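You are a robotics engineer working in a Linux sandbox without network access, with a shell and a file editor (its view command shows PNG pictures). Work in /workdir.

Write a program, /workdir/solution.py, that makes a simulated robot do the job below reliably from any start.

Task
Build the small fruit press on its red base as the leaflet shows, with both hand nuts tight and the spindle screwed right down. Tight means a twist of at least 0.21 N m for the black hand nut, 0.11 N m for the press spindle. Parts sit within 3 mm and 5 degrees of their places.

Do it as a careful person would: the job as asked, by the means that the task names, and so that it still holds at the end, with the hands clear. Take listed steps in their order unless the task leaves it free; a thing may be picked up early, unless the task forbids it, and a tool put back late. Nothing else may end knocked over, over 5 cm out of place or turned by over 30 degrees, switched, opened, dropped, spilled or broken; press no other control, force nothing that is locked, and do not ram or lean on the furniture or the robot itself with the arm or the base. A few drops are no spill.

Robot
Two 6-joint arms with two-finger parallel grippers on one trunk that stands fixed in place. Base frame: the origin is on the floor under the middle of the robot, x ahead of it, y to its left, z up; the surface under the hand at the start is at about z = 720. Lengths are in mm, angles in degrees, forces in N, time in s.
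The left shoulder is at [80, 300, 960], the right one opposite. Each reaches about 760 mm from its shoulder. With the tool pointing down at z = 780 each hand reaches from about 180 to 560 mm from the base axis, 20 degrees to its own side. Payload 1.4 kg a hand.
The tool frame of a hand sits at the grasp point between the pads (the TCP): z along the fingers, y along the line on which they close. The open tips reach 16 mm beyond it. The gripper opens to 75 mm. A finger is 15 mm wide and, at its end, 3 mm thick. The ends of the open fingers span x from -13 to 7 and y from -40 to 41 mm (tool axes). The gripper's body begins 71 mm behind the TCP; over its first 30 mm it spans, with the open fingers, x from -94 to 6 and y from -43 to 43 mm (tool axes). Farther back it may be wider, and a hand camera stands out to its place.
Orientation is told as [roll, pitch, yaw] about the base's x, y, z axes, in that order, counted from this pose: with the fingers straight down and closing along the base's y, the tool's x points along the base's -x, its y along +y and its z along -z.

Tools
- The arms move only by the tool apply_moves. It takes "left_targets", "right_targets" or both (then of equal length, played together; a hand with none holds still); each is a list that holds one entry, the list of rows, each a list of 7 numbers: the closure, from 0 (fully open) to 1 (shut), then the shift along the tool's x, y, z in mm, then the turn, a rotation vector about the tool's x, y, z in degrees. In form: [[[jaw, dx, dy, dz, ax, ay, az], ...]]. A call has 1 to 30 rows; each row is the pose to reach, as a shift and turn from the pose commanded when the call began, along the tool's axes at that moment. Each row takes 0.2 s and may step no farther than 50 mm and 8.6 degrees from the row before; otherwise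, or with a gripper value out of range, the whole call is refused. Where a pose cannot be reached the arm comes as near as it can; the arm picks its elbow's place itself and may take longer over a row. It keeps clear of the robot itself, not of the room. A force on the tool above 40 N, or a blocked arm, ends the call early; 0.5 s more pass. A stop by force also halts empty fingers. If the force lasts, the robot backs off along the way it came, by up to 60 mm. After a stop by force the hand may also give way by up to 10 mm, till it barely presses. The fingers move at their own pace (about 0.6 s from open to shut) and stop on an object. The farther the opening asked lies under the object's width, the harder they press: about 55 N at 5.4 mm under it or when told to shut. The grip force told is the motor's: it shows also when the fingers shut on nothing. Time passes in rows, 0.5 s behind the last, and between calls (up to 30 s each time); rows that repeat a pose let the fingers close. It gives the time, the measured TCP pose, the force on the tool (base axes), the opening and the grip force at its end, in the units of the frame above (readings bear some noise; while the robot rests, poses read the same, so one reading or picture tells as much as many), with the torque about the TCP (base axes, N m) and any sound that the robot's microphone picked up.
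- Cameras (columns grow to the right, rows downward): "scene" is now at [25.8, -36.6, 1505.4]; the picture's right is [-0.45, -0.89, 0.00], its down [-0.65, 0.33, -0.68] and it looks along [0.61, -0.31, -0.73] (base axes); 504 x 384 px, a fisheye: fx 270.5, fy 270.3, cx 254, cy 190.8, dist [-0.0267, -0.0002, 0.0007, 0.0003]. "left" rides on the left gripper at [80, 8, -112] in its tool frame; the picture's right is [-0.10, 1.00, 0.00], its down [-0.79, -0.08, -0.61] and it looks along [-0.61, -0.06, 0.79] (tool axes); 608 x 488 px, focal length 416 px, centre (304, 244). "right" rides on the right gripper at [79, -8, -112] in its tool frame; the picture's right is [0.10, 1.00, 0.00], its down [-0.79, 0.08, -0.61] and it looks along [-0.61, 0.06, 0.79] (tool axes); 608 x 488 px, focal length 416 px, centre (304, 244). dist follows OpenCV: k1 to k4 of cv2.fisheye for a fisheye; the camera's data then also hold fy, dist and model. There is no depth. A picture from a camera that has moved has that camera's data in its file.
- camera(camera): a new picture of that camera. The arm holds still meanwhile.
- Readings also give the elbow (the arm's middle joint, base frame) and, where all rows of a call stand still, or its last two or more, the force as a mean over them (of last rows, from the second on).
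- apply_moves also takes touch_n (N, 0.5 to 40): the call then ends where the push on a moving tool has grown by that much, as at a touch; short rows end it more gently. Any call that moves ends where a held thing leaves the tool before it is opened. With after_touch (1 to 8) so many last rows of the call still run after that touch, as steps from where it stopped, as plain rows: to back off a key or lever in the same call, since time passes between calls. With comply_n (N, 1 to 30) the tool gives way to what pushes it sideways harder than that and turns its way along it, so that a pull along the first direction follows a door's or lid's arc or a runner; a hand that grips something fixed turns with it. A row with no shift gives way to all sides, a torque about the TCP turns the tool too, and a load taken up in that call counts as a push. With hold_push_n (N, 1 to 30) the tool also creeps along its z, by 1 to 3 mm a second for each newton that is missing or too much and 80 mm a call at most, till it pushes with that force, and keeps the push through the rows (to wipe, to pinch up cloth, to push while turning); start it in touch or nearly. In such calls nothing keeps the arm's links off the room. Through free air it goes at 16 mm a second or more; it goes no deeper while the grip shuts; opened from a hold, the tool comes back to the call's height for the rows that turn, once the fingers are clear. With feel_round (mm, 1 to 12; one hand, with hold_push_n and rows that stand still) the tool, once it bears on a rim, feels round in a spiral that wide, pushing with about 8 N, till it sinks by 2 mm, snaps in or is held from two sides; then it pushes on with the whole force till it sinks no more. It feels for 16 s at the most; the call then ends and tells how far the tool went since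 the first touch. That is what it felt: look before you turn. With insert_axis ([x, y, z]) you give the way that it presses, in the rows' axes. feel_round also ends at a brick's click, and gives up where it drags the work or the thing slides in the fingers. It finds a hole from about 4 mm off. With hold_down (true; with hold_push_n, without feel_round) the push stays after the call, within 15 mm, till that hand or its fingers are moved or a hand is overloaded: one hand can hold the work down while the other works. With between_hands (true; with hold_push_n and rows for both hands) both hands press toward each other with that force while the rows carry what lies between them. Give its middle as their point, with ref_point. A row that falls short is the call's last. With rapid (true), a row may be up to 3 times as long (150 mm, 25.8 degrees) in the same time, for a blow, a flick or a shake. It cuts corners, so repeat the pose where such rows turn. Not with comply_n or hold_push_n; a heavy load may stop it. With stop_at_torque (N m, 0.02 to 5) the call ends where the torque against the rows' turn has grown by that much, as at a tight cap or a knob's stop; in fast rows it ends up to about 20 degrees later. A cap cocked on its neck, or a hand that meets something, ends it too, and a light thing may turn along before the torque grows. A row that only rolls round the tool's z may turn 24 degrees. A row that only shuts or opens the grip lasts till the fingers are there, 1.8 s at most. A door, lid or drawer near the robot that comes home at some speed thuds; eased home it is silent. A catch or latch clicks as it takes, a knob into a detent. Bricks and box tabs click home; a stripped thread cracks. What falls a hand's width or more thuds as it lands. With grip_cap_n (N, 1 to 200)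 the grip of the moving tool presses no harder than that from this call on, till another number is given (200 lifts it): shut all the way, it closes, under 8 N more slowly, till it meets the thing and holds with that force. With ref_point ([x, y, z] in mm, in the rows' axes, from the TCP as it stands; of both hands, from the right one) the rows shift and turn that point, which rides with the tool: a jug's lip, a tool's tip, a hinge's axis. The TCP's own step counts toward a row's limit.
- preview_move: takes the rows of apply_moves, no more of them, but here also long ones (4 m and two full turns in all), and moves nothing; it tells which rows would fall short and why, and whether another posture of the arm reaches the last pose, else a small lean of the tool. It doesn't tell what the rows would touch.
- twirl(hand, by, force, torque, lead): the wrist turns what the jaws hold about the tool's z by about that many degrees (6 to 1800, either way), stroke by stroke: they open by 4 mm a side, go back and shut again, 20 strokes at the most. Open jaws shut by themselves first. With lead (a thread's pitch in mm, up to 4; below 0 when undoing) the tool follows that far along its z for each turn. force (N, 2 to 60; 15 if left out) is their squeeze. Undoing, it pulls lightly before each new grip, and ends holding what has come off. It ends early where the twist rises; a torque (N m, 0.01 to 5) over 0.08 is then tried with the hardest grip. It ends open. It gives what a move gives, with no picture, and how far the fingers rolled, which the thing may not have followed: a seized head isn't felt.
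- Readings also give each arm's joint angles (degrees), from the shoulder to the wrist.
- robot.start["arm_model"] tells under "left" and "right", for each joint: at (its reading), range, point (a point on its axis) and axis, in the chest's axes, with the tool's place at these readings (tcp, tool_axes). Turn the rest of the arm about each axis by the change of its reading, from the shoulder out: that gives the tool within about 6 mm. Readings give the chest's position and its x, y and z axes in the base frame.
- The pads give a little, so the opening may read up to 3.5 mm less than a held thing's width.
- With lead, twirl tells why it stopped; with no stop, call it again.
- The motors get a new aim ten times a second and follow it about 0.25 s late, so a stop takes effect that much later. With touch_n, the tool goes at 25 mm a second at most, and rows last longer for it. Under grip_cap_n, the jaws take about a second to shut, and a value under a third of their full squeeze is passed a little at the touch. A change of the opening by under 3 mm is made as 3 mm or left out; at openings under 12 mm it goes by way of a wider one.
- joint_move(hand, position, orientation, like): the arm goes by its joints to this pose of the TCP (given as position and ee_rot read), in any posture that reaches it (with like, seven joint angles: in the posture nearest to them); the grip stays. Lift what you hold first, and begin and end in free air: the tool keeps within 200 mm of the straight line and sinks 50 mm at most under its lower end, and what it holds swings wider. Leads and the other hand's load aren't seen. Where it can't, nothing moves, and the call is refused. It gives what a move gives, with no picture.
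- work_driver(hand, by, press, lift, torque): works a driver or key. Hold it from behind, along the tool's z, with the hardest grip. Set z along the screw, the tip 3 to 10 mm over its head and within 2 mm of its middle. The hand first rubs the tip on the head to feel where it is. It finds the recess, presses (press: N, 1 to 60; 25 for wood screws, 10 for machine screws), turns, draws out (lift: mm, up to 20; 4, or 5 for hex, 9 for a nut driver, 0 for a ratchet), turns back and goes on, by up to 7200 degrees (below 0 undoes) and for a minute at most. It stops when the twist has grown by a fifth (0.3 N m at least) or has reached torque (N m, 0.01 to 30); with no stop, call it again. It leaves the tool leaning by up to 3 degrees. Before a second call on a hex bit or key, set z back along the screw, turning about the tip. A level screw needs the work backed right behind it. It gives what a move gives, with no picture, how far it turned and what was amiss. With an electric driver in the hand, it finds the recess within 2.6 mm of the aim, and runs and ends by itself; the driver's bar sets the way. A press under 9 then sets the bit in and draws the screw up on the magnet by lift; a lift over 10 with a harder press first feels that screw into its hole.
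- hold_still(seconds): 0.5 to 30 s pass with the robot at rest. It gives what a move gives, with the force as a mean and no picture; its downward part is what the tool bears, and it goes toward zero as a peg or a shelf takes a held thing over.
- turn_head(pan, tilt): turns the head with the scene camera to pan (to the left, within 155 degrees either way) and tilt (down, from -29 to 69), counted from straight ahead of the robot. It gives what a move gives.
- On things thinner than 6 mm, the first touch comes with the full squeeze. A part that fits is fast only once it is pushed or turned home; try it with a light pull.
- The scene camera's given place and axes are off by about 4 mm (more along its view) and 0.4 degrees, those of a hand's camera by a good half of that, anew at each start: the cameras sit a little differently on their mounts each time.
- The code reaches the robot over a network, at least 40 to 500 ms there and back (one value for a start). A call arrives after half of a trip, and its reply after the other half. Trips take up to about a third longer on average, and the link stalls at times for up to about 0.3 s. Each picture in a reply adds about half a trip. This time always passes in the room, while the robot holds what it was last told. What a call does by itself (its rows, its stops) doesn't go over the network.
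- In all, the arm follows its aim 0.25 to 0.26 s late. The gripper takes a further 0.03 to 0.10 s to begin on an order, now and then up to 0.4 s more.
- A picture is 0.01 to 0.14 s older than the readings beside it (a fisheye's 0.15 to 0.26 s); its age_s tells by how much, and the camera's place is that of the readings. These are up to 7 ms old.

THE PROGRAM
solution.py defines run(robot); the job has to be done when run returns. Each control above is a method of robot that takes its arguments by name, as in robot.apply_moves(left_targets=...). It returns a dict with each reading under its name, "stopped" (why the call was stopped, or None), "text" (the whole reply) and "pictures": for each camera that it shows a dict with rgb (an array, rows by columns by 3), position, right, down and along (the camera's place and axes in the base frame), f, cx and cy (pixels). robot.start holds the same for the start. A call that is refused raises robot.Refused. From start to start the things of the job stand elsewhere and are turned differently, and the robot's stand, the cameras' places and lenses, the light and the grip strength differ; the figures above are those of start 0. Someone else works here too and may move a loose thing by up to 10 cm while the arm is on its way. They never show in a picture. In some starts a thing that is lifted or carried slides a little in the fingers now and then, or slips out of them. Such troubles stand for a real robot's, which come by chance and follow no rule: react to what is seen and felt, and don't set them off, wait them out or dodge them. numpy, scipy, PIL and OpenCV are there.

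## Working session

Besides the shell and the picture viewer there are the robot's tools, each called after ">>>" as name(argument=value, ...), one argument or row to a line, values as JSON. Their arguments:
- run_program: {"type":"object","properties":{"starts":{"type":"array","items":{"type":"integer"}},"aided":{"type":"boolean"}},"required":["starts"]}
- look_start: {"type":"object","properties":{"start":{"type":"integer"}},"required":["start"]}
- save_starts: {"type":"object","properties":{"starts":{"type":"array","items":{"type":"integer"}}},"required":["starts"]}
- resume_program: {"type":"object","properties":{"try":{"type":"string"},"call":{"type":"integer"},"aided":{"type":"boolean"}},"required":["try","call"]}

Start 0 reads:
t: 0.0
left_position: [307.7, 298.3, 1029.8]
left_ee_rot: [-0.2, -0.2, -0.4]
left_wrist_force: [-0.5, 0.0, 0.7]
left_moment: [0.02, 0.0, -0.01]
left_opening: 75.0
left_grip_force: 0.0
left_joint angles: [0.2, 5.0, 0.0, 87.9, 86.9, 89.8, -0.1]
left_elbow: [103.0, 299.9, 1222.8]
right_position: [281.1, -180.1, 1031.4]
right_ee_rot: [0.6, -0.2, -0.2]
right_wrist_force: [1.2, 0.3, -0.4]
right_moment: [-0.01, 0.01, 0.01]
right_opening: 75.0
right_grip_force: 0.1
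right_joint angles: [24.0, 4.7, 0.0, 87.8, 87.0, 89.5, 24.2]
right_elbow: [98.0, -283.1, 1223.1]
chest position: [0.1, 0.2, 959.8]
chest axes: [[1.0, -0.0004, 0.0], [0.0004, 1.0, 0.0], [0.0, 0.0, 1.0]]
head pan, tilt: [-27.0, 46.9]
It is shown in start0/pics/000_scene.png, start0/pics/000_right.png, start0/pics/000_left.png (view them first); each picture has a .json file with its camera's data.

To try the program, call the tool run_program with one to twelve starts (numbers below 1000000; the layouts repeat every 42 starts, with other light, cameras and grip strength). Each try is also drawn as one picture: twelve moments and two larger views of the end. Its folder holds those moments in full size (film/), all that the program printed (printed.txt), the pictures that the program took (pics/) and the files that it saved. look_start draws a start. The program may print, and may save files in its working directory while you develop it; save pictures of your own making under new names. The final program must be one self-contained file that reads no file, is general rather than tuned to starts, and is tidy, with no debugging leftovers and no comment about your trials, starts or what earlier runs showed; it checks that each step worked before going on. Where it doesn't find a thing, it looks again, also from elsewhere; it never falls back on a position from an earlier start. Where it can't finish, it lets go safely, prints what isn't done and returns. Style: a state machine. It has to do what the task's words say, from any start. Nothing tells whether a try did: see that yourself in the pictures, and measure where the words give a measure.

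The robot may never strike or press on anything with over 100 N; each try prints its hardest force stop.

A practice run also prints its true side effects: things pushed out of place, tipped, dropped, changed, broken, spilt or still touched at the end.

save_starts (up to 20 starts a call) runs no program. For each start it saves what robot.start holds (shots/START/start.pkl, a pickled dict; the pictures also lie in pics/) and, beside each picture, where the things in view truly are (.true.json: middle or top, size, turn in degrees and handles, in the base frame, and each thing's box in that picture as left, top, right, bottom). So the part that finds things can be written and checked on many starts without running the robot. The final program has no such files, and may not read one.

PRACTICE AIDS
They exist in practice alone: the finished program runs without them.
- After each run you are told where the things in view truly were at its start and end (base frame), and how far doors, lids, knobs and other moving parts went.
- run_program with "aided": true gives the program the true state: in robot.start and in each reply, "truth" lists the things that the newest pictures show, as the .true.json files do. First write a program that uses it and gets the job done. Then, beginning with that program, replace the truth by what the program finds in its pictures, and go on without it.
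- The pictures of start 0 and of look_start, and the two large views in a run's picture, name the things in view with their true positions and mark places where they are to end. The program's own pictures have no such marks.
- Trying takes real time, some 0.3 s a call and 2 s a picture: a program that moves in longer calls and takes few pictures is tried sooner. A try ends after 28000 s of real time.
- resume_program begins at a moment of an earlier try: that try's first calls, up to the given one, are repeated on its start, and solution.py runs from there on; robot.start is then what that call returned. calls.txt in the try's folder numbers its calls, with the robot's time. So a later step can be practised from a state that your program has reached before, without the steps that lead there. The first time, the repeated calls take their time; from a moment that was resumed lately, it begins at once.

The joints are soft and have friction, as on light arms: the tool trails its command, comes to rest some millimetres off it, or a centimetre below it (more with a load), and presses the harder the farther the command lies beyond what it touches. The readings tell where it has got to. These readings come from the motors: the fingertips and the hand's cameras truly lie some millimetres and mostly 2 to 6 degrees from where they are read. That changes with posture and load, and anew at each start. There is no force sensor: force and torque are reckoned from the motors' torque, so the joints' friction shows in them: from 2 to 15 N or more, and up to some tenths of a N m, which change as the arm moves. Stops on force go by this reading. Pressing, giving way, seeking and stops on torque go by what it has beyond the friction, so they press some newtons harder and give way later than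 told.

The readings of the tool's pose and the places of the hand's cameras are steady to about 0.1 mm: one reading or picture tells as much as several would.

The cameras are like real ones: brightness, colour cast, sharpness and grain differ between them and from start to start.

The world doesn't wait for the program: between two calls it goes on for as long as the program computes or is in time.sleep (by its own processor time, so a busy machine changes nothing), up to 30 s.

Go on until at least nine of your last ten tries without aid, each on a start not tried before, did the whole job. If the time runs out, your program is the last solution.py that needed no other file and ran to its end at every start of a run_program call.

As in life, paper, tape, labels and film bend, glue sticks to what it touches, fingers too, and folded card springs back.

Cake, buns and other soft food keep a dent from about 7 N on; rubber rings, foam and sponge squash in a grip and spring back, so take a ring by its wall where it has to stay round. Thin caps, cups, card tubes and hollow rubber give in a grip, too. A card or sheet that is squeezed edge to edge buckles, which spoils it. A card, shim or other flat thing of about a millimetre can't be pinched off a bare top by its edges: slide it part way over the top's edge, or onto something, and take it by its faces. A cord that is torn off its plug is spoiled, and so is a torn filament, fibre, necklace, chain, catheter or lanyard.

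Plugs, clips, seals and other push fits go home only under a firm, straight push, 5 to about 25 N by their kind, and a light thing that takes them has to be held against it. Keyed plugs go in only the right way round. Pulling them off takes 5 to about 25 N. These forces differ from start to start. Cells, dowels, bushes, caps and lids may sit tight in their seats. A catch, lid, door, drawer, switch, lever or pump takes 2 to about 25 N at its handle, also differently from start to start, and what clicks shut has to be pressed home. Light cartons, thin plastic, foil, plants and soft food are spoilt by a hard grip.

```bash
cd /workdir; ls -laR . | head -50; for f in start0/pics/*.json; do echo $f; cat $f; echo; done; nproc; free -g; python3 -c "import cv2,numpy,scipy;print(cv2.__version__,numpy.__version__,scipy.__version__)"
```

```text
.:
total 16
drwxr-xr-x  4 agent agent 4096 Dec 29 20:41 .
drwxr-xr-x 22 root  root  4096 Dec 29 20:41 ..
drwxr-xr-x  2 agent agent 4096 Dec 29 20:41 pics
drwxr-xr-x  3 agent agent 4096 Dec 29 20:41 start0

./pics:
total 8
drwxr-xr-x 2 agent agent 4096 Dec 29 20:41 .
drwxr-xr-x 4 agent agent 4096 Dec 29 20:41 ..

./start0:
total 12
drwxr-xr-x 3 agent agent 4096 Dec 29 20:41 .
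drwxr-xr-x 4 agent agent 4096 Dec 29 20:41 ..
drwxr-xr-x 2 agent agent 4096 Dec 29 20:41 pics

./start0/pics:
total 1180
drwxr-xr-x 2 agent agent   4096 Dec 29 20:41 .
drwxr-xr-x 3 agent agent   4096 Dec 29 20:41 ..
-rw-r--r-- 1 agent agent    198 Jan  1  1970 000_left.json
-rw-r--r-- 1 agent agent 438431 Jan  1  1970 000_left.png
-rw-r--r-- 1 agent agent    197 Jan  1  1970 000_right.json
-rw-r--r-- 1 agent agent 397081 Jan  1  1970 000_right.png
-rw-r--r-- 1 agent agent    272 Jan  1  1970 000_scene.json
-rw-r--r-- 1 agent agent 346546 Jan  1  1970 000_scene.png
start0/pics/000_left.json
{"position": [227.4, 307.0, 1142.2], "right": [0.1037, 0.9946, -0.0046], "down": [0.7847, -0.0789, 0.6149], "along": [0.6112, -0.0673, -0.7886], "f": 415.7, "cx": 304.0, "cy": 244.0, "age_s": 0.047}
start0/pics/000_right.json
{"position": [202.6, -188.9, 1143.8], "right": [-0.0938, 0.9956, 0.0091], "down": [0.7858, 0.0684, 0.6148], "along": [0.6114, 0.0648, -0.7887], "f": 415.7, "cx": 304.0, "cy": 244.0, "age_s": 0.041}
start0/pics/000_scene.json
{"position": [25.8, -36.6, 1505.4], "right": [-0.4543, -0.8908, 0.0], "down": [-0.6507, 0.3318, -0.683], "along": [0.6084, -0.3103, -0.7304], "f": 270.5, "cx": 254.0, "cy": 190.8, "fy": 270.3, "dist": [-0.0267, -0.0002, 0.0007, 0.0003], "model": "fisheye", "age_s": 0.176}
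2
               total        used        free      shared  buff/cache   available
Mem:               3           0           3           0           0           3
Swap:              0           0           0
4.12.0 2.3.5 1.16.1
```

View /workdir/start0/pics/000_scene.png

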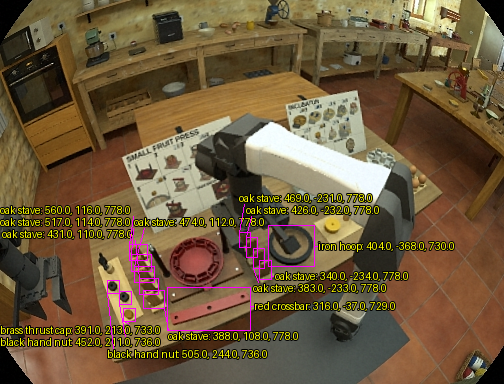

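View /workdir/start0/pics/000_right.png

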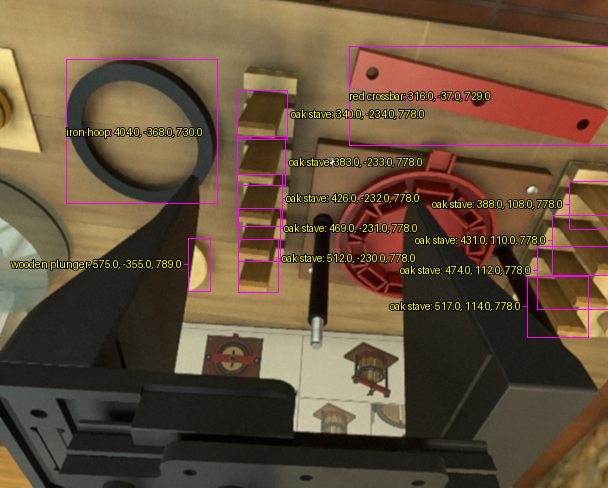

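View /workdir/start0/pics/000_left.png

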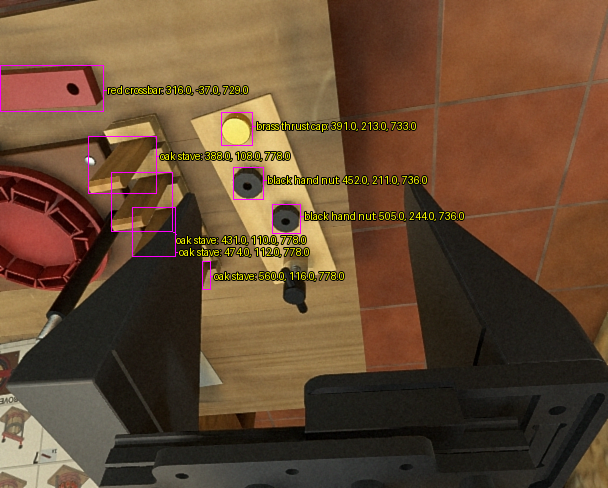

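>>> save_starts(
  starts=[0,1,2,3,4,5,6,7,8,9,10,11,12,13,14,15,16,17,18,19],
)

```text
shots/0: start.pkl, pics/000_scene.true.json, pics/000_right.true.json, pics/000_left.true.json
shots/1: start.pkl, pics/000_scene.true.json, pics/000_right.true.json, pics/000_left.true.json
shots/2: start.pkl, pics/000_scene.true.json, pics/000_right.true.json, pics/000_left.true.json
shots/3: start.pkl, pics/000_scene.true.json, pics/000_right.true.json, pics/000_left.true.json
shots/4: start.pkl, pics/000_scene.true.json, pics/000_right.true.json, pics/000_left.true.json
shots/5: start.pkl, pics/000_scene.true.json, pics/000_right.true.json, pics/000_left.true.json
shots/6: start.pkl, pics/000_scene.true.json, pics/000_right.true.json, pics/000_left.true.json
shots/7: start.pkl, pics/000_scene.true.json, pics/000_right.true.json, pics/000_left.true.json
shots/8: start.pkl, pics/000_scene.true.json, pics/000_right.true.json, pics/000_left.true.json
shots/9: start.pkl, pics/000_scene.true.json, pics/000_right.true.json, pics/000_left.true.json
shots/10: start.pkl, pics/000_scene.true.json, pics/000_right.true.json, pics/000_left.true.json
shots/11: start.pkl, pics/000_scene.true.json, pics/000_right.true.json, pics/000_left.true.json
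shots/12: start.pkl, pics/000_scene.true.json, pics/000_right.true.json, pics/000_left.true.json
shots/13: start.pkl, pics/000_scene.true.json, pics/000_right.true.json, pics/000_left.true.json
shots/14: start.pkl, pics/000_scene.true.json, pics/000_right.true.json, pics/000_left.true.json
shots/15: start.pkl, pics/000_scene.true.json, pics/000_right.true.json, pics/000_left.true.json
shots/16: start.pkl, pics/000_scene.true.json, pics/000_right.true.json, pics/000_left.true.json
shots/17: start.pkl, pics/000_scene.true.json, pics/000_right.true.json, pics/000_left.true.json
shots/18: start.pkl, pics/000_scene.true.json, pics/000_right.true.json, pics/000_left.true.json
shots/19: start.pkl, pics/000_scene.true.json, pics/000_right.true.json, pics/000_left.true.json
```

>>> look_start(
  start=1,
)

```text
t: 0.0
left_position: [307.0, 300.1, 1031.3]
left_ee_rot: [0.3, -0.1, -0.4]
left_wrist_force: [-0.7, 0.2, 0.5]
left_moment: [-0.01, -0.02, 0.01]
left_opening: 75.1
left_grip_force: 0.2
left_joint angles: [0.2, 5.0, 0.0, 87.7, 87.3, 90.3, -0.2]
left_elbow: [102.9, 300.0, 1223.2]
right_position: [278.1, -183.8, 1031.1]
right_ee_rot: [0.3, 0.0, 0.1]
right_wrist_force: [0.3, 0.7, 0.5]
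right_moment: [-0.03, -0.01, 0.01]
right_opening: 75.1
right_grip_force: 0.0
right_joint angles: [23.7, 4.1, 0.0, 88.7, 87.1, 89.7, 23.7]
right_elbow: [95.9, -284.0, 1222.8]
chest position: [0.2, -0.1, 959.8]
chest axes: [[1.0, -0.0004, 0.0], [0.0004, 1.0, 0.0], [0.0, 0.0, 1.0]]
head pan, tilt: [-36.0, 68.8]
pictures: runs/002_start1/pics/000_scene.png, runs/002_start1/pics/000_right.png, runs/002_start1/pics/000_left.png
```

```bash
cd /workdir; ls shots/0 shots/0/pics; python3 -c "
import pickle,json
s=pickle.load(open('shots/0/start.pkl','rb'))
for k,v in s.items():
    if k!='pictures': print(k,':',v)
for k,v in s['pictures'].items(): print(k,{a:(b if a!='rgb' else b.shape) for a,b in v.items()})
"; for c in scene right left; do echo $c; python3 -c "
import json
d=json.load(open('shots/0/pics/000_$c.true.json'))
for t in (d if isinstance(d,list) else d.items()): print(t)
"; done
```

```text
shots/0:
pics
start.pkl

shots/0/pics:
000_left.json
000_left.png
000_left.true.json
000_right.json
000_right.png
000_right.true.json
000_scene.json
000_scene.png
000_scene.true.json
stopped : None
text : t: 0.0
left_position: [307.7, 298.3, 1029.8]
left_ee_rot: [-0.2, -0.2, -0.4]
left_wrist_force: [-0.5, 0.0, 0.7]
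left_moment: [0.02, 0.0, -0.01]
left_opening: 75.0
left_grip_force: 0.0
left_joint angles: [0.2, 5.0, 0.0, 87.9, 86.9, 89.8, -0.1]
left_elbow: [103.0, 299.9, 1222.8]
right_position: [281.1, -180.1, 1031.4]
right_ee_rot: [0.6, -0.2, -0.2]
right_wrist_force: [1.2, 0.3, -0.4]
right_moment: [-0.01, 0.01, 0.01]
right_opening: 75.0
right_grip_force: 0.1
right_joint angles: [24.0, 4.7, 0.0, 87.8, 87.0, 89.5, 24.2]
right_elbow: [98.0, -283.1, 1223.1]
chest position: [0.1, 0.2, 959.8]
chest axes: [[1.0, -0.0004, 0.0], [0.0004, 1.0, 0.0], [0.0, 0.0, 1.0]]
head pan, tilt: [-27.0, 46.9]
t : 0.0
left_position : [307.7, 298.3, 1029.8]
left_ee_rot : [-0.2, -0.2, -0.4]
left_wrist_force : [-0.5, 0.0, 0.7]
left_moment : [0.02, 0.0, -0.01]
left_opening : 75.0
left_grip_force : 0.0
left_joint angles : [0.2, 5.0, 0.0, 87.9, 86.9, 89.8, -0.1]
left_elbow : [103.0, 299.9, 1222.8]
right_position : [281.1, -180.1, 1031.4]
right_ee_rot : [0.6, -0.2, -0.2]
right_wrist_force : [1.2, 0.3, -0.4]
right_moment : [-0.01, 0.01, 0.01]
right_opening : 75.0
right_grip_force : 0.1
right_joint angles : [24.0, 4.7, 0.0, 87.8, 87.0, 89.5, 24.2]
right_elbow : [98.0, -283.1, 1223.1]
chest position : [0.1, 0.2, 959.8]
chest axes : [[1.0, -0.0004, 0.0], [0.0004, 1.0, 0.0], [0.0, 0.0, 1.0]]
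head pan, tilt : [-27.0, 46.9]
arm_model : {'left': {'at': [0.22, 4.98, 0.0, 87.94, 86.86, 89.77, -0.14], 'range': [[-148.0, 173.0], [-88.0, 118.0], [0.0, 0.0], [2.0, 175.0], [-88.0, 88.0], [2.0, 178.0], [-118.0, 118.0]], 'point': [[60.0, 300.0, -40.9], [80.0, 299.9, 0.0], [80.0, 299.9, 0.0], [102.9, 299.8, 263.0], [350.7, 298.9, 310.4], [390.4, 298.8, 236.6], [351.1, 298.8, 201.1]], 'axis': [[0.0, 0.0, -1.0], [0.0038, 1.0, 0.0], [0.0, 0.0, 0.0], [0.0038, 1.0, 0.0], [0.0038, 1.0, 0.0], [1.0, -0.0038, 0.0036], [-0.0036, 0.004, 1.0]], 'slides': [False, False, False, False, False, False, False], 'tcp': [307.6, 298.5, 69.9], 'tool_axes': [[-1.0, 0.0062, -0.0037], [0.0062, 1.0, -0.004], [0.0036, -0.004, -1.0]]}, 'right': {'at': [24.0, 4.75, 0.0, 87.84, 86.99, 89.54, 24.22], 'range': [[-148.0, 173.0], [-88.0, 118.0], [0.0, 0.0], [2.0, 175.0], [-88.0, 88.0], [2.0, 178.0], [-118.0, 118.0]], 'point': [[60.0, -300.0, -40.9], [78.3, -291.8, 0.0], [78.3, -291.8, 0.0], [98.2, -283.0, 263.1], [324.3, -182.3, 312.0], [360.9, -166.0, 238.3], [324.9, -181.7, 202.7]], 'axis': [[0.0, 0.0, 1.0], [-0.4068, 0.9135, 0.0], [0.0, 0.0, 0.0], [-0.4068, 0.9135, 0.0], [-0.4068, 0.9135, 0.0], [-0.9135, -0.4068, -0.0074], [0.0035, 0.0103, -0.9999]], 'slides': [False, False, False, False, False, False, False], 'tcp': [281.4, -180.2, 71.5], 'tool_axes': [[-1.0, 0.0037, -0.0035], [0.0037, 0.9999, 0.0103], [0.0035, 0.0103, -0.9999]]}}
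scene {'position': array([  25.8,  -36.6, 1505.4]), 'right': array([-0.4543, -0.8908,  0.    ]), 'down': array([-0.6507,  0.3318, -0.683 ]), 'along': array([ 0.6084, -0.3103, -0.7304]), 'f': 270.5, 'cx': 254.0, 'cy': 190.8, 'fy': 270.3, 'dist': array([-0.0267, -0.0002,  0.0007,  0.0003]), 'model': 'fisheye', 'age_s': 0.176, 'rgb': (384, 504, 3)}
right {'position': array([ 202.6, -188.9, 1143.8]), 'right': array([-0.0938,  0.9956,  0.0091]), 'down': array([0.7858, 0.0684, 0.6148]), 'along': array([ 0.6114,  0.0648, -0.7887]), 'f': 415.7, 'cx': 304.0, 'cy': 244.0, 'age_s': 0.041, 'rgb': (488, 608, 3)}
left {'position': array([ 227.4,  307. , 1142.2]), 'right': array([ 0.1037,  0.9946, -0.0046]), 'down': array([ 0.7847, -0.0789,  0.6149]), 'along': array([ 0.6112, -0.0673, -0.7886]), 'f': 415.7, 'cx': 304.0, 'cy': 244.0, 'age_s': 0.047, 'rgb': (488, 608, 3)}
scene
('time_s', 0.0)
('things', [{'name': 'brass thrust cap', 'centre': [391.0, 213.0, 733.0], 'size': [30.0, 30.0, 14.0], 'yaw': -81.0, 'tilt': 0, 'foot_top_z': [726.0, 740.0], 'box': [123, 308, 135, 321]}, {'name': 'oak stave', 'centre': [388.0, 108.0, 778.0], 'size': [12.0, 31.0, 100.0], 'yaw': 3.0, 'tilt': 0, 'foot_top_z': [728.0, 828.0], 'box': [143, 290, 164, 308]}, {'name': 'oak stave', 'centre': [431.0, 110.0, 778.0], 'size': [12.0, 31.0, 100.0], 'yaw': 3.0, 'tilt': 0, 'foot_top_z': [728.0, 828.0], 'box': [139, 278, 158, 294]}, {'name': 'iron hoop', 'centre': [404.0, -368.0, 730.0], 'size': [153.0, 153.0, 20.0], 'yaw': -100.0, 'tilt': 0, 'foot_top_z': [720.0, 740.0], 'box': [268, 225, 314, 266]}, {'name': 'oak stave', 'centre': [474.0, 112.0, 778.0], 'size': [12.0, 31.0, 100.0], 'yaw': 3.0, 'tilt': 0, 'foot_top_z': [728.0, 828.0], 'box': [134, 266, 154, 282]}, {'name': 'oak stave', 'centre': [517.0, 114.0, 778.0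], 'size': [12.0, 31.0, 100.0], 'yaw': 3.0, 'tilt': 0, 'foot_top_z': [728.0, 828.0], 'box': [131, 254, 151, 271]}, {'name': 'wooden plunger', 'centre': [575.0, -355.0, 789.0], 'size': [104.0, 104.0, 139.0], 'yaw': -92.0, 'tilt': 0, 'foot_top_z': [720.0, 859.0]}, {'name': 'oak stave', 'centre': [383.0, -233.0, 778.0], 'size': [12.0, 31.0, 100.0], 'yaw': 1.0, 'tilt': 0, 'foot_top_z': [728.0, 828.0], 'box': [253, 248, 264, 268]}, {'name': 'oak stave', 'centre': [426.0, -232.0, 778.0], 'size': [12.0, 31.0, 100.0], 'yaw': 1.0, 'tilt': 0, 'foot_top_z': [728.0, 828.0], 'box': [246, 237, 257, 257]}, {'name': 'oak stave', 'centre': [560.0, 116.0, 778.0], 'size': [12.0, 31.0, 100.0], 'yaw': 3.0, 'tilt': 0, 'foot_top_z': [728.0, 828.0], 'box': [129, 244, 147, 260]}, {'name': 'oak stave', 'centre': [469.0, -231.0, 778.0], 'size': [12.0, 31.0, 100.0], 'yaw': 1.0, 'tilt': 0, 'foot_top_z': [728.0, 828.0], 'box': [239, 232, 250, 247]}, {'name': 'oak stave', 'centre': [512.0, -230.0, 778.0], 'size': [12.0, 31.0, 100.0], 'yaw': 1.0, 'tilt': 0, 'foot_top_z': [728.0, 828.0]}, {'name': 'oak stave', 'centre': [340.0, -234.0, 778.0], 'size': [12.0, 31.0, 100.0], 'yaw': 1.0, 'tilt': 0, 'foot_top_z': [728.0, 828.0], 'box': [259, 260, 271, 279]}, {'name': 'red crossbar', 'centre': [316.0, -37.0, 729.0], 'size': [244.0, 34.0, 18.0], 'yaw': -95.0, 'tilt': 0, 'foot_top_z': [720.0, 738.0], 'box': [167, 287, 250, 330]}, {'name': 'black hand nut', 'centre': [452.0, 211.0, 736.0], 'size': [32.0, 32.0, 20.0], 'yaw': -81.0, 'tilt': 0, 'foot_top_z': [726.0, 746.0], 'box': [119, 291, 131, 304]}, {'name': 'black hand nut', 'centre': [505.0, 244.0, 736.0], 'size': [32.0, 32.0, 20.0], 'yaw': -81.0, 'tilt': 0, 'foot_top_z': [726.0, 746.0], 'box': [107, 280, 119, 293]}])
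right
('time_s', 0.0)
('things', [{'name': 'brass thrust cap', 'centre': [391.0, 213.0, 733.0], 'size': [30.0, 30.0, 14.0], 'yaw': -81.0, 'tilt': 0, 'foot_top_z': [726.0, 740.0]}, {'name': 'oak stave', 'centre': [388.0, 108.0, 778.0], 'size': [12.0, 31.0, 100.0], 'yaw': 3.0, 'tilt': 0, 'foot_top_z': [728.0, 828.0], 'box': [569, 181, 608, 229]}, {'name': 'oak stave', 'centre': [431.0, 110.0, 778.0], 'size': [12.0, 31.0, 100.0], 'yaw': 3.0, 'tilt': 0, 'foot_top_z': [728.0, 828.0], 'box': [552, 215, 608, 275]}, {'name': 'iron hoop', 'centre': [404.0, -368.0, 730.0], 'size': [153.0, 153.0, 20.0], 'yaw': -100.0, 'tilt': 0, 'foot_top_z': [720.0, 740.0], 'box': [66, 59, 217, 203]}, {'name': 'oak stave', 'centre': [474.0, 112.0, 778.0], 'size': [12.0, 31.0, 100.0], 'yaw': 3.0, 'tilt': 0, 'foot_top_z': [728.0, 828.0], 'box': [537, 246, 608, 309]}, {'name': 'oak stave', 'centre': [517.0, 114.0, 778.0], 'size': [12.0, 31.0, 100.0], 'yaw': 3.0, 'tilt': 0, 'foot_top_z': [728.0, 828.0], 'box': [527, 276, 588, 337]}, {'name': 'wooden plunger', 'centre': [575.0, -355.0, 789.0], 'size': [104.0, 104.0, 139.0], 'yaw': -92.0, 'tilt': 0, 'foot_top_z': [720.0, 859.0], 'box': [188, 238, 210, 291]}, {'name': 'oak stave', 'centre': [383.0, -233.0, 778.0], 'size': [12.0, 31.0, 100.0], 'yaw': 1.0, 'tilt': 0, 'foot_top_z': [728.0, 828.0], 'box': [237, 136, 285, 185]}, {'name': 'oak stave', 'centre': [426.0, -232.0, 778.0], 'size': [12.0, 31.0, 100.0], 'yaw': 1.0, 'tilt': 0, 'foot_top_z': [728.0, 828.0], 'box': [237, 174, 282, 226]}, {'name': 'oak stave', 'centre': [560.0, 116.0, 778.0], 'size': [12.0, 31.0, 100.0], 'yaw': 3.0, 'tilt': 0, 'foot_top_z': [728.0, 828.0]}, {'name': 'oak stave', 'centre': [469.0, -231.0, 778.0], 'size': [12.0, 31.0, 100.0], 'yaw': 1.0, 'tilt': 0, 'foot_top_z': [728.0, 828.0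], 'box': [238, 208, 280, 261]}, {'name': 'oak stave', 'centre': [512.0, -230.0, 778.0], 'size': [12.0, 31.0, 100.0], 'yaw': 1.0, 'tilt': 0, 'foot_top_z': [728.0, 828.0], 'box': [238, 239, 278, 292]}, {'name': 'oak stave', 'centre': [340.0, -234.0, 778.0], 'size': [12.0, 31.0, 100.0], 'yaw': 1.0, 'tilt': 0, 'foot_top_z': [728.0, 828.0], 'box': [237, 90, 287, 139]}, {'name': 'red crossbar', 'centre': [316.0, -37.0, 729.0], 'size': [244.0, 34.0, 18.0], 'yaw': -95.0, 'tilt': 0, 'foot_top_z': [720.0, 738.0], 'box': [349, 46, 608, 145]}, {'name': 'black hand nut', 'centre': [452.0, 211.0, 736.0], 'size': [32.0, 32.0, 20.0], 'yaw': -81.0, 'tilt': 0, 'foot_top_z': [726.0, 746.0]}, {'name': 'black hand nut', 'centre': [505.0, 244.0, 736.0], 'size': [32.0, 32.0, 20.0], 'yaw': -81.0, 'tilt': 0, 'foot_top_z': [726.0, 746.0]}])
left
('time_s', 0.0)
('things', [{'name': 'brass thrust cap', 'centre': [391.0, 213.0, 733.0], 'size': [30.0, 30.0, 14.0], 'yaw': -81.0, 'tilt': 0, 'foot_top_z': [726.0, 740.0], 'box': [221, 112, 252, 145]}, {'name': 'oak stave', 'centre': [388.0, 108.0, 778.0], 'size': [12.0, 31.0, 100.0], 'yaw': 3.0, 'tilt': 0, 'foot_top_z': [728.0, 828.0], 'box': [88, 136, 156, 193]}, {'name': 'oak stave', 'centre': [431.0, 110.0, 778.0], 'size': [12.0, 31.0, 100.0], 'yaw': 3.0, 'tilt': 0, 'foot_top_z': [728.0, 828.0], 'box': [111, 172, 172, 231]}, {'name': 'iron hoop', 'centre': [404.0, -368.0, 730.0], 'size': [153.0, 153.0, 20.0], 'yaw': -100.0, 'tilt': 0, 'foot_top_z': [720.0, 740.0]}, {'name': 'oak stave', 'centre': [474.0, 112.0, 778.0], 'size': [12.0, 31.0, 100.0], 'yaw': 3.0, 'tilt': 0, 'foot_top_z': [728.0, 828.0], 'box': [132, 207, 175, 256]}, {'name': 'oak stave', 'centre': [517.0, 114.0, 778.0], 'size': [12.0, 31.0, 100.0], 'yaw': 3.0, 'tilt': 0, 'foot_top_z': [728.0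, 828.0]}, {'name': 'wooden plunger', 'centre': [575.0, -355.0, 789.0], 'size': [104.0, 104.0, 139.0], 'yaw': -92.0, 'tilt': 0, 'foot_top_z': [720.0, 859.0]}, {'name': 'oak stave', 'centre': [383.0, -233.0, 778.0], 'size': [12.0, 31.0, 100.0], 'yaw': 1.0, 'tilt': 0, 'foot_top_z': [728.0, 828.0]}, {'name': 'oak stave', 'centre': [426.0, -232.0, 778.0], 'size': [12.0, 31.0, 100.0], 'yaw': 1.0, 'tilt': 0, 'foot_top_z': [728.0, 828.0]}, {'name': 'oak stave', 'centre': [560.0, 116.0, 778.0], 'size': [12.0, 31.0, 100.0], 'yaw': 3.0, 'tilt': 0, 'foot_top_z': [728.0, 828.0], 'box': [202, 261, 210, 289]}, {'name': 'oak stave', 'centre': [469.0, -231.0, 778.0], 'size': [12.0, 31.0, 100.0], 'yaw': 1.0, 'tilt': 0, 'foot_top_z': [728.0, 828.0]}, {'name': 'oak stave', 'centre': [512.0, -230.0, 778.0], 'size': [12.0, 31.0, 100.0], 'yaw': 1.0, 'tilt': 0, 'foot_top_z': [728.0, 828.0]}, {'name': 'oak stave', 'centre': [340.0, -234.0, 778.0], 'size': [12.0, 31.0, 100.0], 'yaw': 1.0, 'tilt': 0, 'foot_top_z': [728.0, 828.0]}, {'name': 'red crossbar', 'centre': [316.0, -37.0, 729.0], 'size': [244.0, 34.0, 18.0], 'yaw': -95.0, 'tilt': 0, 'foot_top_z': [720.0, 738.0], 'box': [0, 65, 103, 111]}, {'name': 'black hand nut', 'centre': [452.0, 211.0, 736.0], 'size': [32.0, 32.0, 20.0], 'yaw': -81.0, 'tilt': 0, 'foot_top_z': [726.0, 746.0], 'box': [233, 167, 263, 199]}, {'name': 'black hand nut', 'centre': [505.0, 244.0, 736.0], 'size': [32.0, 32.0, 20.0], 'yaw': -81.0, 'tilt': 0, 'foot_top_z': [726.0, 746.0], 'box': [272, 204, 300, 233]}])
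```

View /workdir/runs/002_start1/pics/000_scene.png

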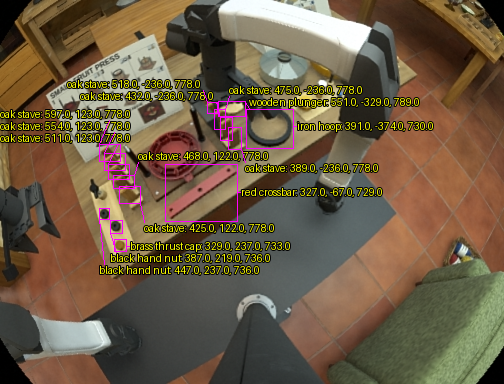

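>>> save_starts(
  starts=[20,21,22,23,24,25,26,27,28,29,30,31,32,33,34,35,36,37,38,39],
)

```text
shots/20: start.pkl, pics/000_scene.true.json, pics/000_right.true.json, pics/000_left.true.json
shots/21: start.pkl, pics/000_scene.true.json, pics/000_right.true.json, pics/000_left.true.json
shots/22: start.pkl, pics/000_scene.true.json, pics/000_right.true.json, pics/000_left.true.json
shots/23: start.pkl, pics/000_scene.true.json, pics/000_right.true.json, pics/000_left.true.json
shots/24: start.pkl, pics/000_scene.true.json, pics/000_right.true.json, pics/000_left.true.json
shots/25: start.pkl, pics/000_scene.true.json, pics/000_right.true.json, pics/000_left.true.json
shots/26: start.pkl, pics/000_scene.true.json, pics/000_right.true.json, pics/000_left.true.json
shots/27: start.pkl, pics/000_scene.true.json, pics/000_right.true.json, pics/000_left.true.json
shots/28: start.pkl, pics/000_scene.true.json, pics/000_right.true.json, pics/000_left.true.json
shots/29: start.pkl, pics/000_scene.true.json, pics/000_right.true.json, pics/000_left.true.json
shots/30: start.pkl, pics/000_scene.true.json, pics/000_right.true.json, pics/000_left.true.json
shots/31: start.pkl, pics/000_scene.true.json, pics/000_right.true.json, pics/000_left.true.json
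shots/32: start.pkl, pics/000_scene.true.json, pics/000_right.true.json, pics/000_left.true.json
shots/33: start.pkl, pics/000_scene.true.json, pics/000_right.true.json, pics/000_left.true.json
shots/34: start.pkl, pics/000_scene.true.json, pics/000_right.true.json, pics/000_left.true.json
shots/35: start.pkl, pics/000_scene.true.json, pics/000_right.true.json, pics/000_left.true.json
shots/36: start.pkl, pics/000_scene.true.json, pics/000_right.true.json, pics/000_left.true.json
shots/37: start.pkl, pics/000_scene.true.json, pics/000_right.true.json, pics/000_left.true.json
shots/38: start.pkl, pics/000_scene.true.json, pics/000_right.true.json, pics/000_left.true.json
shots/39: start.pkl, pics/000_scene.true.json, pics/000_right.true.json, pics/000_left.true.json
```

```bash
cd /workdir; mkdir -p dev; cat > dev/mont.py <<'E'
import pickle,numpy as np,cv2,sys
ims=[]
for i in range(12):
    s=pickle.load(open(f'shots/{i}/start.pkl','rb'))
    ims.append(s['pictures']['scene']['rgb'])
m=np.vstack([np.hstack(ims[r*4:r*4+4]) for r in range(3)])
cv2.imwrite('dev/m.png',m[:,:,::-1])
E
python3 dev/mont.py
python3 - <<'E'
import json,pickle,numpy as np
for i in range(20):
    T={}
    for c in ['scene','left','right']:
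        d=json.load(open(f'/workdir/shots/{i}/pics/000_{c}.true.json'))
        for t in d['things']: T[(t['name'],tuple(t['centre']))]=t
    s=pickle.load(open(f'/workdir/shots/{i}/start.pkl','rb'))
    print(i,s['head pan, tilt'],s['left_position'],s['right_position'])
    o=''
    for (n,c),t in sorted(T.items()):
        if n!='oak stave': o+=f" {n.split()[-1]}{[int(x) for x in c]}/{int(t['yaw'])}/{[int(x) for x in t['size']]}"
    print('  ',o)
    print('   ',[([int(x) for x in c[:2]],int(t['yaw'])) for (n,c),t in sorted(T.items(),key=lambda k:(k[0][1][1]>0,k[0][1][0])) if n=='oak stave'])
E
```

```text
0 [-27.0, 46.9] [307.7, 298.3, 1029.8] [281.1, -180.1, 1031.4]
    nut[452, 211, 736]/-81/[32, 32, 20] nut[505, 244, 736]/-81/[32, 32, 20] cap[391, 213, 733]/-81/[30, 30, 14] hoop[404, -368, 730]/-100/[153, 153, 20] crossbar[316, -37, 729]/-95/[244, 34, 18] plunger[575, -355, 789]/-92/[104, 104, 139]
    [([340, -234], 1), ([383, -233], 1), ([426, -232], 1), ([469, -231], 1), ([512, -230], 1), ([388, 108], 3), ([431, 110], 3), ([474, 112], 3), ([517, 114], 3), ([560, 116], 3)]
1 [-36.0, 68.8] [307.0, 300.1, 1031.3] [278.1, -183.8, 1031.1]
    nut[387, 219, 736]/-96/[32, 32, 20] nut[447, 237, 736]/-96/[32, 32, 20] cap[329, 237, 733]/-96/[30, 30, 14] hoop[391, -374, 730]/-76/[153, 153, 20] crossbar[327, -67, 729]/-89/[244, 34, 18] plunger[551, -329, 789]/-90/[104, 104, 139]
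    [([389, -236], 0), ([432, -236], 0), ([475, -236], 0), ([518, -236], 0), ([561, -236], 0), ([425, 122], 1), ([468, 122], 1), ([511, 123], 1), ([554, 123], 1), ([597, 123], 1)]
2 [7.0, 68.8] [306.3, 299.9, 1030.0] [293.4, -159.3, 1031.0]
    nut[522, 214, 736]/-83/[32, 32, 20] nut[576, 245, 736]/-83/[32, 32, 20] cap[461, 218, 733]/-83/[30, 30, 14] hoop[375, -367, 730]/-87/[153, 153, 20] crossbar[313, -45, 729]/-95/[244, 34, 18] plunger[547, -363, 789]/-60/[104, 104, 139]
    [([395, -242], 4), ([438, -239], 4), ([480, -236], 4), ([523, -233], 4), ([566, -230], 4), ([389, 120], 0), ([432, 120], 0), ([475, 120], 0), ([518, 120], 0), ([561, 120], 0)]
3 [-14.1, 48.9] [307.6, 302.1, 1030.1] [238.0, -491.1, 1030.2]
    nut[452, 221, 736]/-95/[32, 32, 20] nut[511, 241, 736]/-95/[32, 32, 20] cap[393, 238, 733]/-95/[30, 30, 14] hoop[362, -383, 730]/-94/[153, 153, 20] crossbar[304, -59, 729]/-93/[244, 34, 18] plunger[601, -371, 789]/-116/[104, 104, 139]
    [([459, -244], 8), ([502, -238], 8), ([544, -232], 8), ([587, -226], 8), ([629, -220], 8), ([374, 132], -6), ([417, 128], -6), ([460, 123], -6), ([503, 119], -6), ([545, 114], -6)]
4 [-15.0, 43.2] [283.2, 436.6, 1028.8] [286.9, -172.9, 1031.6]
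    nut[426, 197, 736]/-91/[32, 32, 20] nut[484, 220, 736]/-91/[32, 32, 20] cap[366, 210, 733]/-91/[30, 30, 14] hoop[402, -366, 730]/-87/[153, 153, 20] crossbar[306, -11, 729]/-87/[244, 34, 18] plunger[574, -331, 789]/-78/[104, 104, 139]
    [([397, -226], 0), ([440, -226], 0), ([483, -226], 0), ([526, -226], 0), ([569, -225], 0), ([417, 110], 0), ([460, 110], 0), ([503, 110], 0), ([546, 111], 0), ([589, 111], 0)]
5 [5.9, 58.2] [306.9, 299.7, 1029.9] [237.1, -491.4, 1029.4]
    nut[427, 201, 736]/-87/[32, 32, 20] nut[484, 228, 736]/-87/[32, 32, 20] cap[367, 209, 733]/-87/[30, 30, 14] hoop[379, -373, 730]/-88/[153, 153, 20] crossbar[316, -67, 729]/-98/[244, 34, 18] plunger[590, -357, 789]/-102/[104, 104, 139]
    [([407, -234], 3), ([450, -231], 3), ([493, -229], 3), ([536, -226], 3), ([579, -224], 3), ([369, 112], 3), ([412, 114], 3), ([455, 116], 3), ([498, 119], 3), ([540, 121], 3)]
6 [-8.4, 68.8] [313.8, 299.7, 1033.2] [231.1, -483.0, 1033.4]
    nut[449, 212, 736]/-81/[32, 32, 20] nut[502, 245, 736]/-81/[32, 32, 20] cap[387, 215, 733]/-81/[30, 30, 14] hoop[354, -385, 730]/-90/[153, 153, 20] crossbar[318, -43, 729]/-89/[244, 34, 18] plunger[578, -359, 789]/-92/[104, 104, 139]
    [([410, -232], -6), ([453, -236], -6), ([496, -240], -6), ([538, -244], -6), ([581, -248], -6), ([412, 120], -1), ([455, 119], -1), ([498, 119], -1), ([541, 118], -1), ([584, 118], -1)]
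7 [2.8, 39.2] [306.2, 299.9, 1030.7] [239.3, -489.8, 1030.2]
    nut[391, 227, 736]/-100/[32, 32, 20] nut[452, 240, 736]/-100/[32, 32, 20] cap[334, 250, 733]/-100/[30, 30, 14] hoop[408, -373, 730]/-88/[153, 153, 20] crossbar[329, -54, 729]/-89/[244, 34, 18] plunger[615, -364, 789]/-64/[104, 104, 139]
    [([343, -240], -4), ([386, -243], -4), ([429, -246], -4), ([472, -248], -4), ([515, -251], -4), ([359, 121], 1), ([402, 122], 1), ([445, 123], 1), ([488, 123], 1), ([531, 124], 1)]
8 [-22.9, 56.0] [306.6, 301.6, 1030.6] [234.6, -490.5, 1030.7]
    nut[390, 196, 736]/-90/[32, 32, 20] nut[448, 221, 736]/-90/[32, 32, 20] cap[330, 208, 733]/-90/[30, 30, 14] hoop[413, -363, 730]/-92/[153, 153, 20] crossbar[332, -109, 729]/-89/[244, 34, 18] plunger[597, -364, 789]/-95/[104, 104, 139]
    [([399, -233], 3), ([442, -231], 3), ([485, -229], 3), ([528, -227], 3), ([571, -225], 3), ([380, 118], -1), ([423, 117], -1), ([466, 116], -1), ([509, 115], -1), ([552, 114], -1)]
9 [-22.0, 43.5] [307.3, 300.0, 1031.5] [314.6, -238.6, 1031.5]
    nut[432, 202, 736]/-90/[32, 32, 20] nut[490, 226, 736]/-90/[32, 32, 20] cap[372, 214, 733]/-90/[30, 30, 14] hoop[373, -399, 730]/-91/[153, 153, 20] crossbar[309, -98, 729]/-91/[244, 34, 18] plunger[582, -363, 789]/-76/[104, 104, 139]
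    [([389, -232], -4), ([432, -235], -4), ([475, -238], -4), ([518, -242], -4), ([561, -245], -4), ([366, 123], 0), ([409, 123], 0), ([452, 122], 0), ([495, 122], 0), ([538, 122], 0)]
10 [8.1, 68.8] [307.5, 300.4, 1030.1] [230.4, -493.3, 1030.0]
    nut[395, 215, 736]/-80/[32, 32, 20] nut[448, 248, 736]/-80/[32, 32, 20] cap[334, 216, 733]/-80/[30, 30, 14] hoop[366, -391, 730]/-86/[153, 153, 20] crossbar[318, 21, 729]/-86/[244, 34, 18] plunger[564, -387, 789]/-82/[104, 104, 139]
    [([372, -251], 0), ([415, -250], 0), ([458, -250], 0), ([501, -250], 0), ([544, -250], 0), ([390, 112], -1), ([433, 112], -1), ([476, 111], -1), ([519, 111], -1), ([562, 110], -1)]
11 [-27.8, 68.8] [308.6, 301.1, 1029.8] [323.5, -228.5, 1030.3]
    nut[494, 225, 736]/-92/[32, 32, 20] nut[553, 247, 736]/-92/[32, 32, 20] cap[435, 240, 733]/-92/[30, 30, 14] hoop[391, -383, 730]/-93/[153, 153, 20] crossbar[325, 3, 729]/-91/[244, 34, 18] plunger[542, -409, 789]/-87/[104, 104, 139]
    [([344, -226], -7), ([387, -232], -7), ([430, -237], -7), ([472, -243], -7), ([515, -248], -7), ([423, 111], 4), ([466, 114], 4), ([509, 116], 4), ([552, 119], 4), ([595, 122], 4)]
12 [-11.6, 57.7] [304.9, 301.3, 1030.5] [236.9, -492.2, 1030.4]
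    nut[428, 209, 736]/-79/[32, 32, 20] nut[480, 244, 736]/-79/[32, 32, 20] cap[367, 210, 733]/-79/[30, 30, 14] hoop[375, -381, 730]/-98/[153, 153, 20] crossbar[336, -60, 729]/-96/[244, 34, 18] plunger[632, -374, 789]/-72/[104, 104, 139]
    [([406, -241], -4), ([448, -243], -4), ([491, -246], -4), ([534, -249], -4), ([577, -252], -4), ([381, 108], 1), ([424, 109], 1), ([467, 110], 1), ([510, 110], 1), ([553, 111], 1)]
13 [-26.9, 53.3] [283.4, 435.5, 1027.6] [238.7, -490.0, 1028.7]
    nut[427, 207, 736]/-92/[32, 32, 20] nut[486, 229, 736]/-92/[32, 32, 20] cap[368, 221, 733]/-92/[30, 30, 14] hoop[424, -367, 730]/-98/[153, 153, 20] crossbar[310, 15, 729]/-96/[244, 34, 18] plunger[623, -369, 789]/-69/[104, 104, 139]
    [([421, -229], 0), ([464, -228], 0), ([507, -228], 0), ([550, -228], 0), ([593, -227], 0), ([389, 125], -5), ([432, 121], -5), ([474, 118], -5), ([517, 114], -5), ([560, 110], -5)]
14 [-2.0, 63.2] [307.6, 299.6, 1031.2] [238.1, -490.2, 1030.7]
    nut[537, 213, 736]/-90/[32, 32, 20] nut[595, 237, 736]/-90/[32, 32, 20] cap[477, 225, 733]/-90/[30, 30, 14] hoop[377, -370, 730]/-93/[153, 153, 20] crossbar[323, -82, 729]/-94/[244, 34, 18] plunger[586, -376, 789]/-75/[104, 104, 139]
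    [([451, -246], -1), ([494, -246], -1), ([537, -247], -1), ([580, -248], -1), ([623, -249], -1), ([360, 137], -7), ([403, 132], -7), ([446, 126], -7), ([488, 121], -7), ([531, 115], -7)]
15 [-29.5, 68.8] [279.1, 441.5, 1029.2] [278.9, -182.6, 1031.1]
    nut[517, 241, 736]/-91/[32, 32, 20] nut[575, 264, 736]/-91/[32, 32, 20] cap[457, 253, 733]/-91/[30, 30, 14] hoop[431, -365, 730]/-92/[153, 153, 20] spindle[646, 251, 763]/-91/[28, 72, 74] crossbar[302, 25, 729]/-90/[244, 34, 18]
    [([365, -224], -4), ([408, -227], -4), ([451, -231], -4), ([494, -234], -4), ([537, -237], -4), ([393, 145], -4), ([436, 142], -4), ([479, 139], -4), ([522, 136], -4), ([565, 134], -4)]
16 [-33.4, 58.3] [307.3, 299.9, 1030.4] [276.4, -187.2, 1031.1]
    nut[366, 217, 736]/-94/[32, 32, 20] nut[425, 237, 736]/-94/[32, 32, 20] cap[307, 232, 733]/-94/[30, 30, 14] hoop[431, -370, 730]/-85/[153, 153, 20] crossbar[309, -42, 729]/-96/[244, 34, 18] plunger[589, -393, 789]/-84/[104, 104, 139]
    [([326, -230], -1), ([369, -231], -1), ([412, -231], -1), ([455, -232], -1), ([498, -233], -1), ([379, 109], 0), ([422, 109], 0), ([465, 108], 0), ([508, 108], 0), ([551, 108], 0)]
17 [-27.5, 64.1] [308.2, 298.3, 1030.8] [275.9, -187.0, 1031.0]
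    nut[424, 234, 736]/-94/[32, 32, 20] nut[483, 254, 736]/-94/[32, 32, 20] cap[365, 250, 733]/-94/[30, 30, 14] hoop[360, -369, 730]/-90/[153, 153, 20] spindle[553, 237, 763]/-94/[28, 72, 74] crossbar[307, -35, 729]/-96/[244, 34, 18]
    [([312, -231], 0), ([355, -231], 0), ([398, -230], 0), ([441, -230], 0), ([484, -230], 0), ([360, 141], -2), ([403, 140], -2), ([446, 139], -2), ([489, 138], -2), ([532, 136], -2)]
18 [13.2, 67.1] [307.9, 299.1, 1030.2] [318.4, -233.6, 1030.7]
    nut[483, 241, 736]/-92/[32, 32, 20] nut[542, 262, 736]/-92/[32, 32, 20] cap[424, 255, 733]/-92/[30, 30, 14] hoop[372, -382, 730]/-101/[153, 153, 20] crossbar[310, -47, 729]/-91/[244, 34, 18] plunger[571, -388, 789]/-108/[104, 104, 139]
    [([351, -246], 5), ([394, -243], 5), ([437, -239], 5), ([480, -235], 5), ([522, -231], 5), ([325, 127], -2), ([368, 125], -2), ([411, 123], -2), ([454, 121], -2), ([497, 119], -2)]
19 [-5.8, 53.0] [306.9, 301.6, 1029.8] [239.3, -488.8, 1029.5]
    nut[430, 225, 736]/-101/[32, 32, 20] nut[491, 238, 736]/-101/[32, 32, 20] cap[373, 248, 733]/-101/[30, 30, 14] hoop[400, -377, 730]/-82/[153, 153, 20] crossbar[324, -50, 729]/-98/[244, 34, 18] plunger[574, -364, 789]/-68/[104, 104, 139]
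    [([403, -242], -1), ([446, -242], -1), ([489, -243], -1), ([532, -244], -1), ([575, -244], -1), ([393, 118], -1), ([436, 118], -1), ([479, 117], -1), ([522, 117], -1), ([565, 116], -1)]
```

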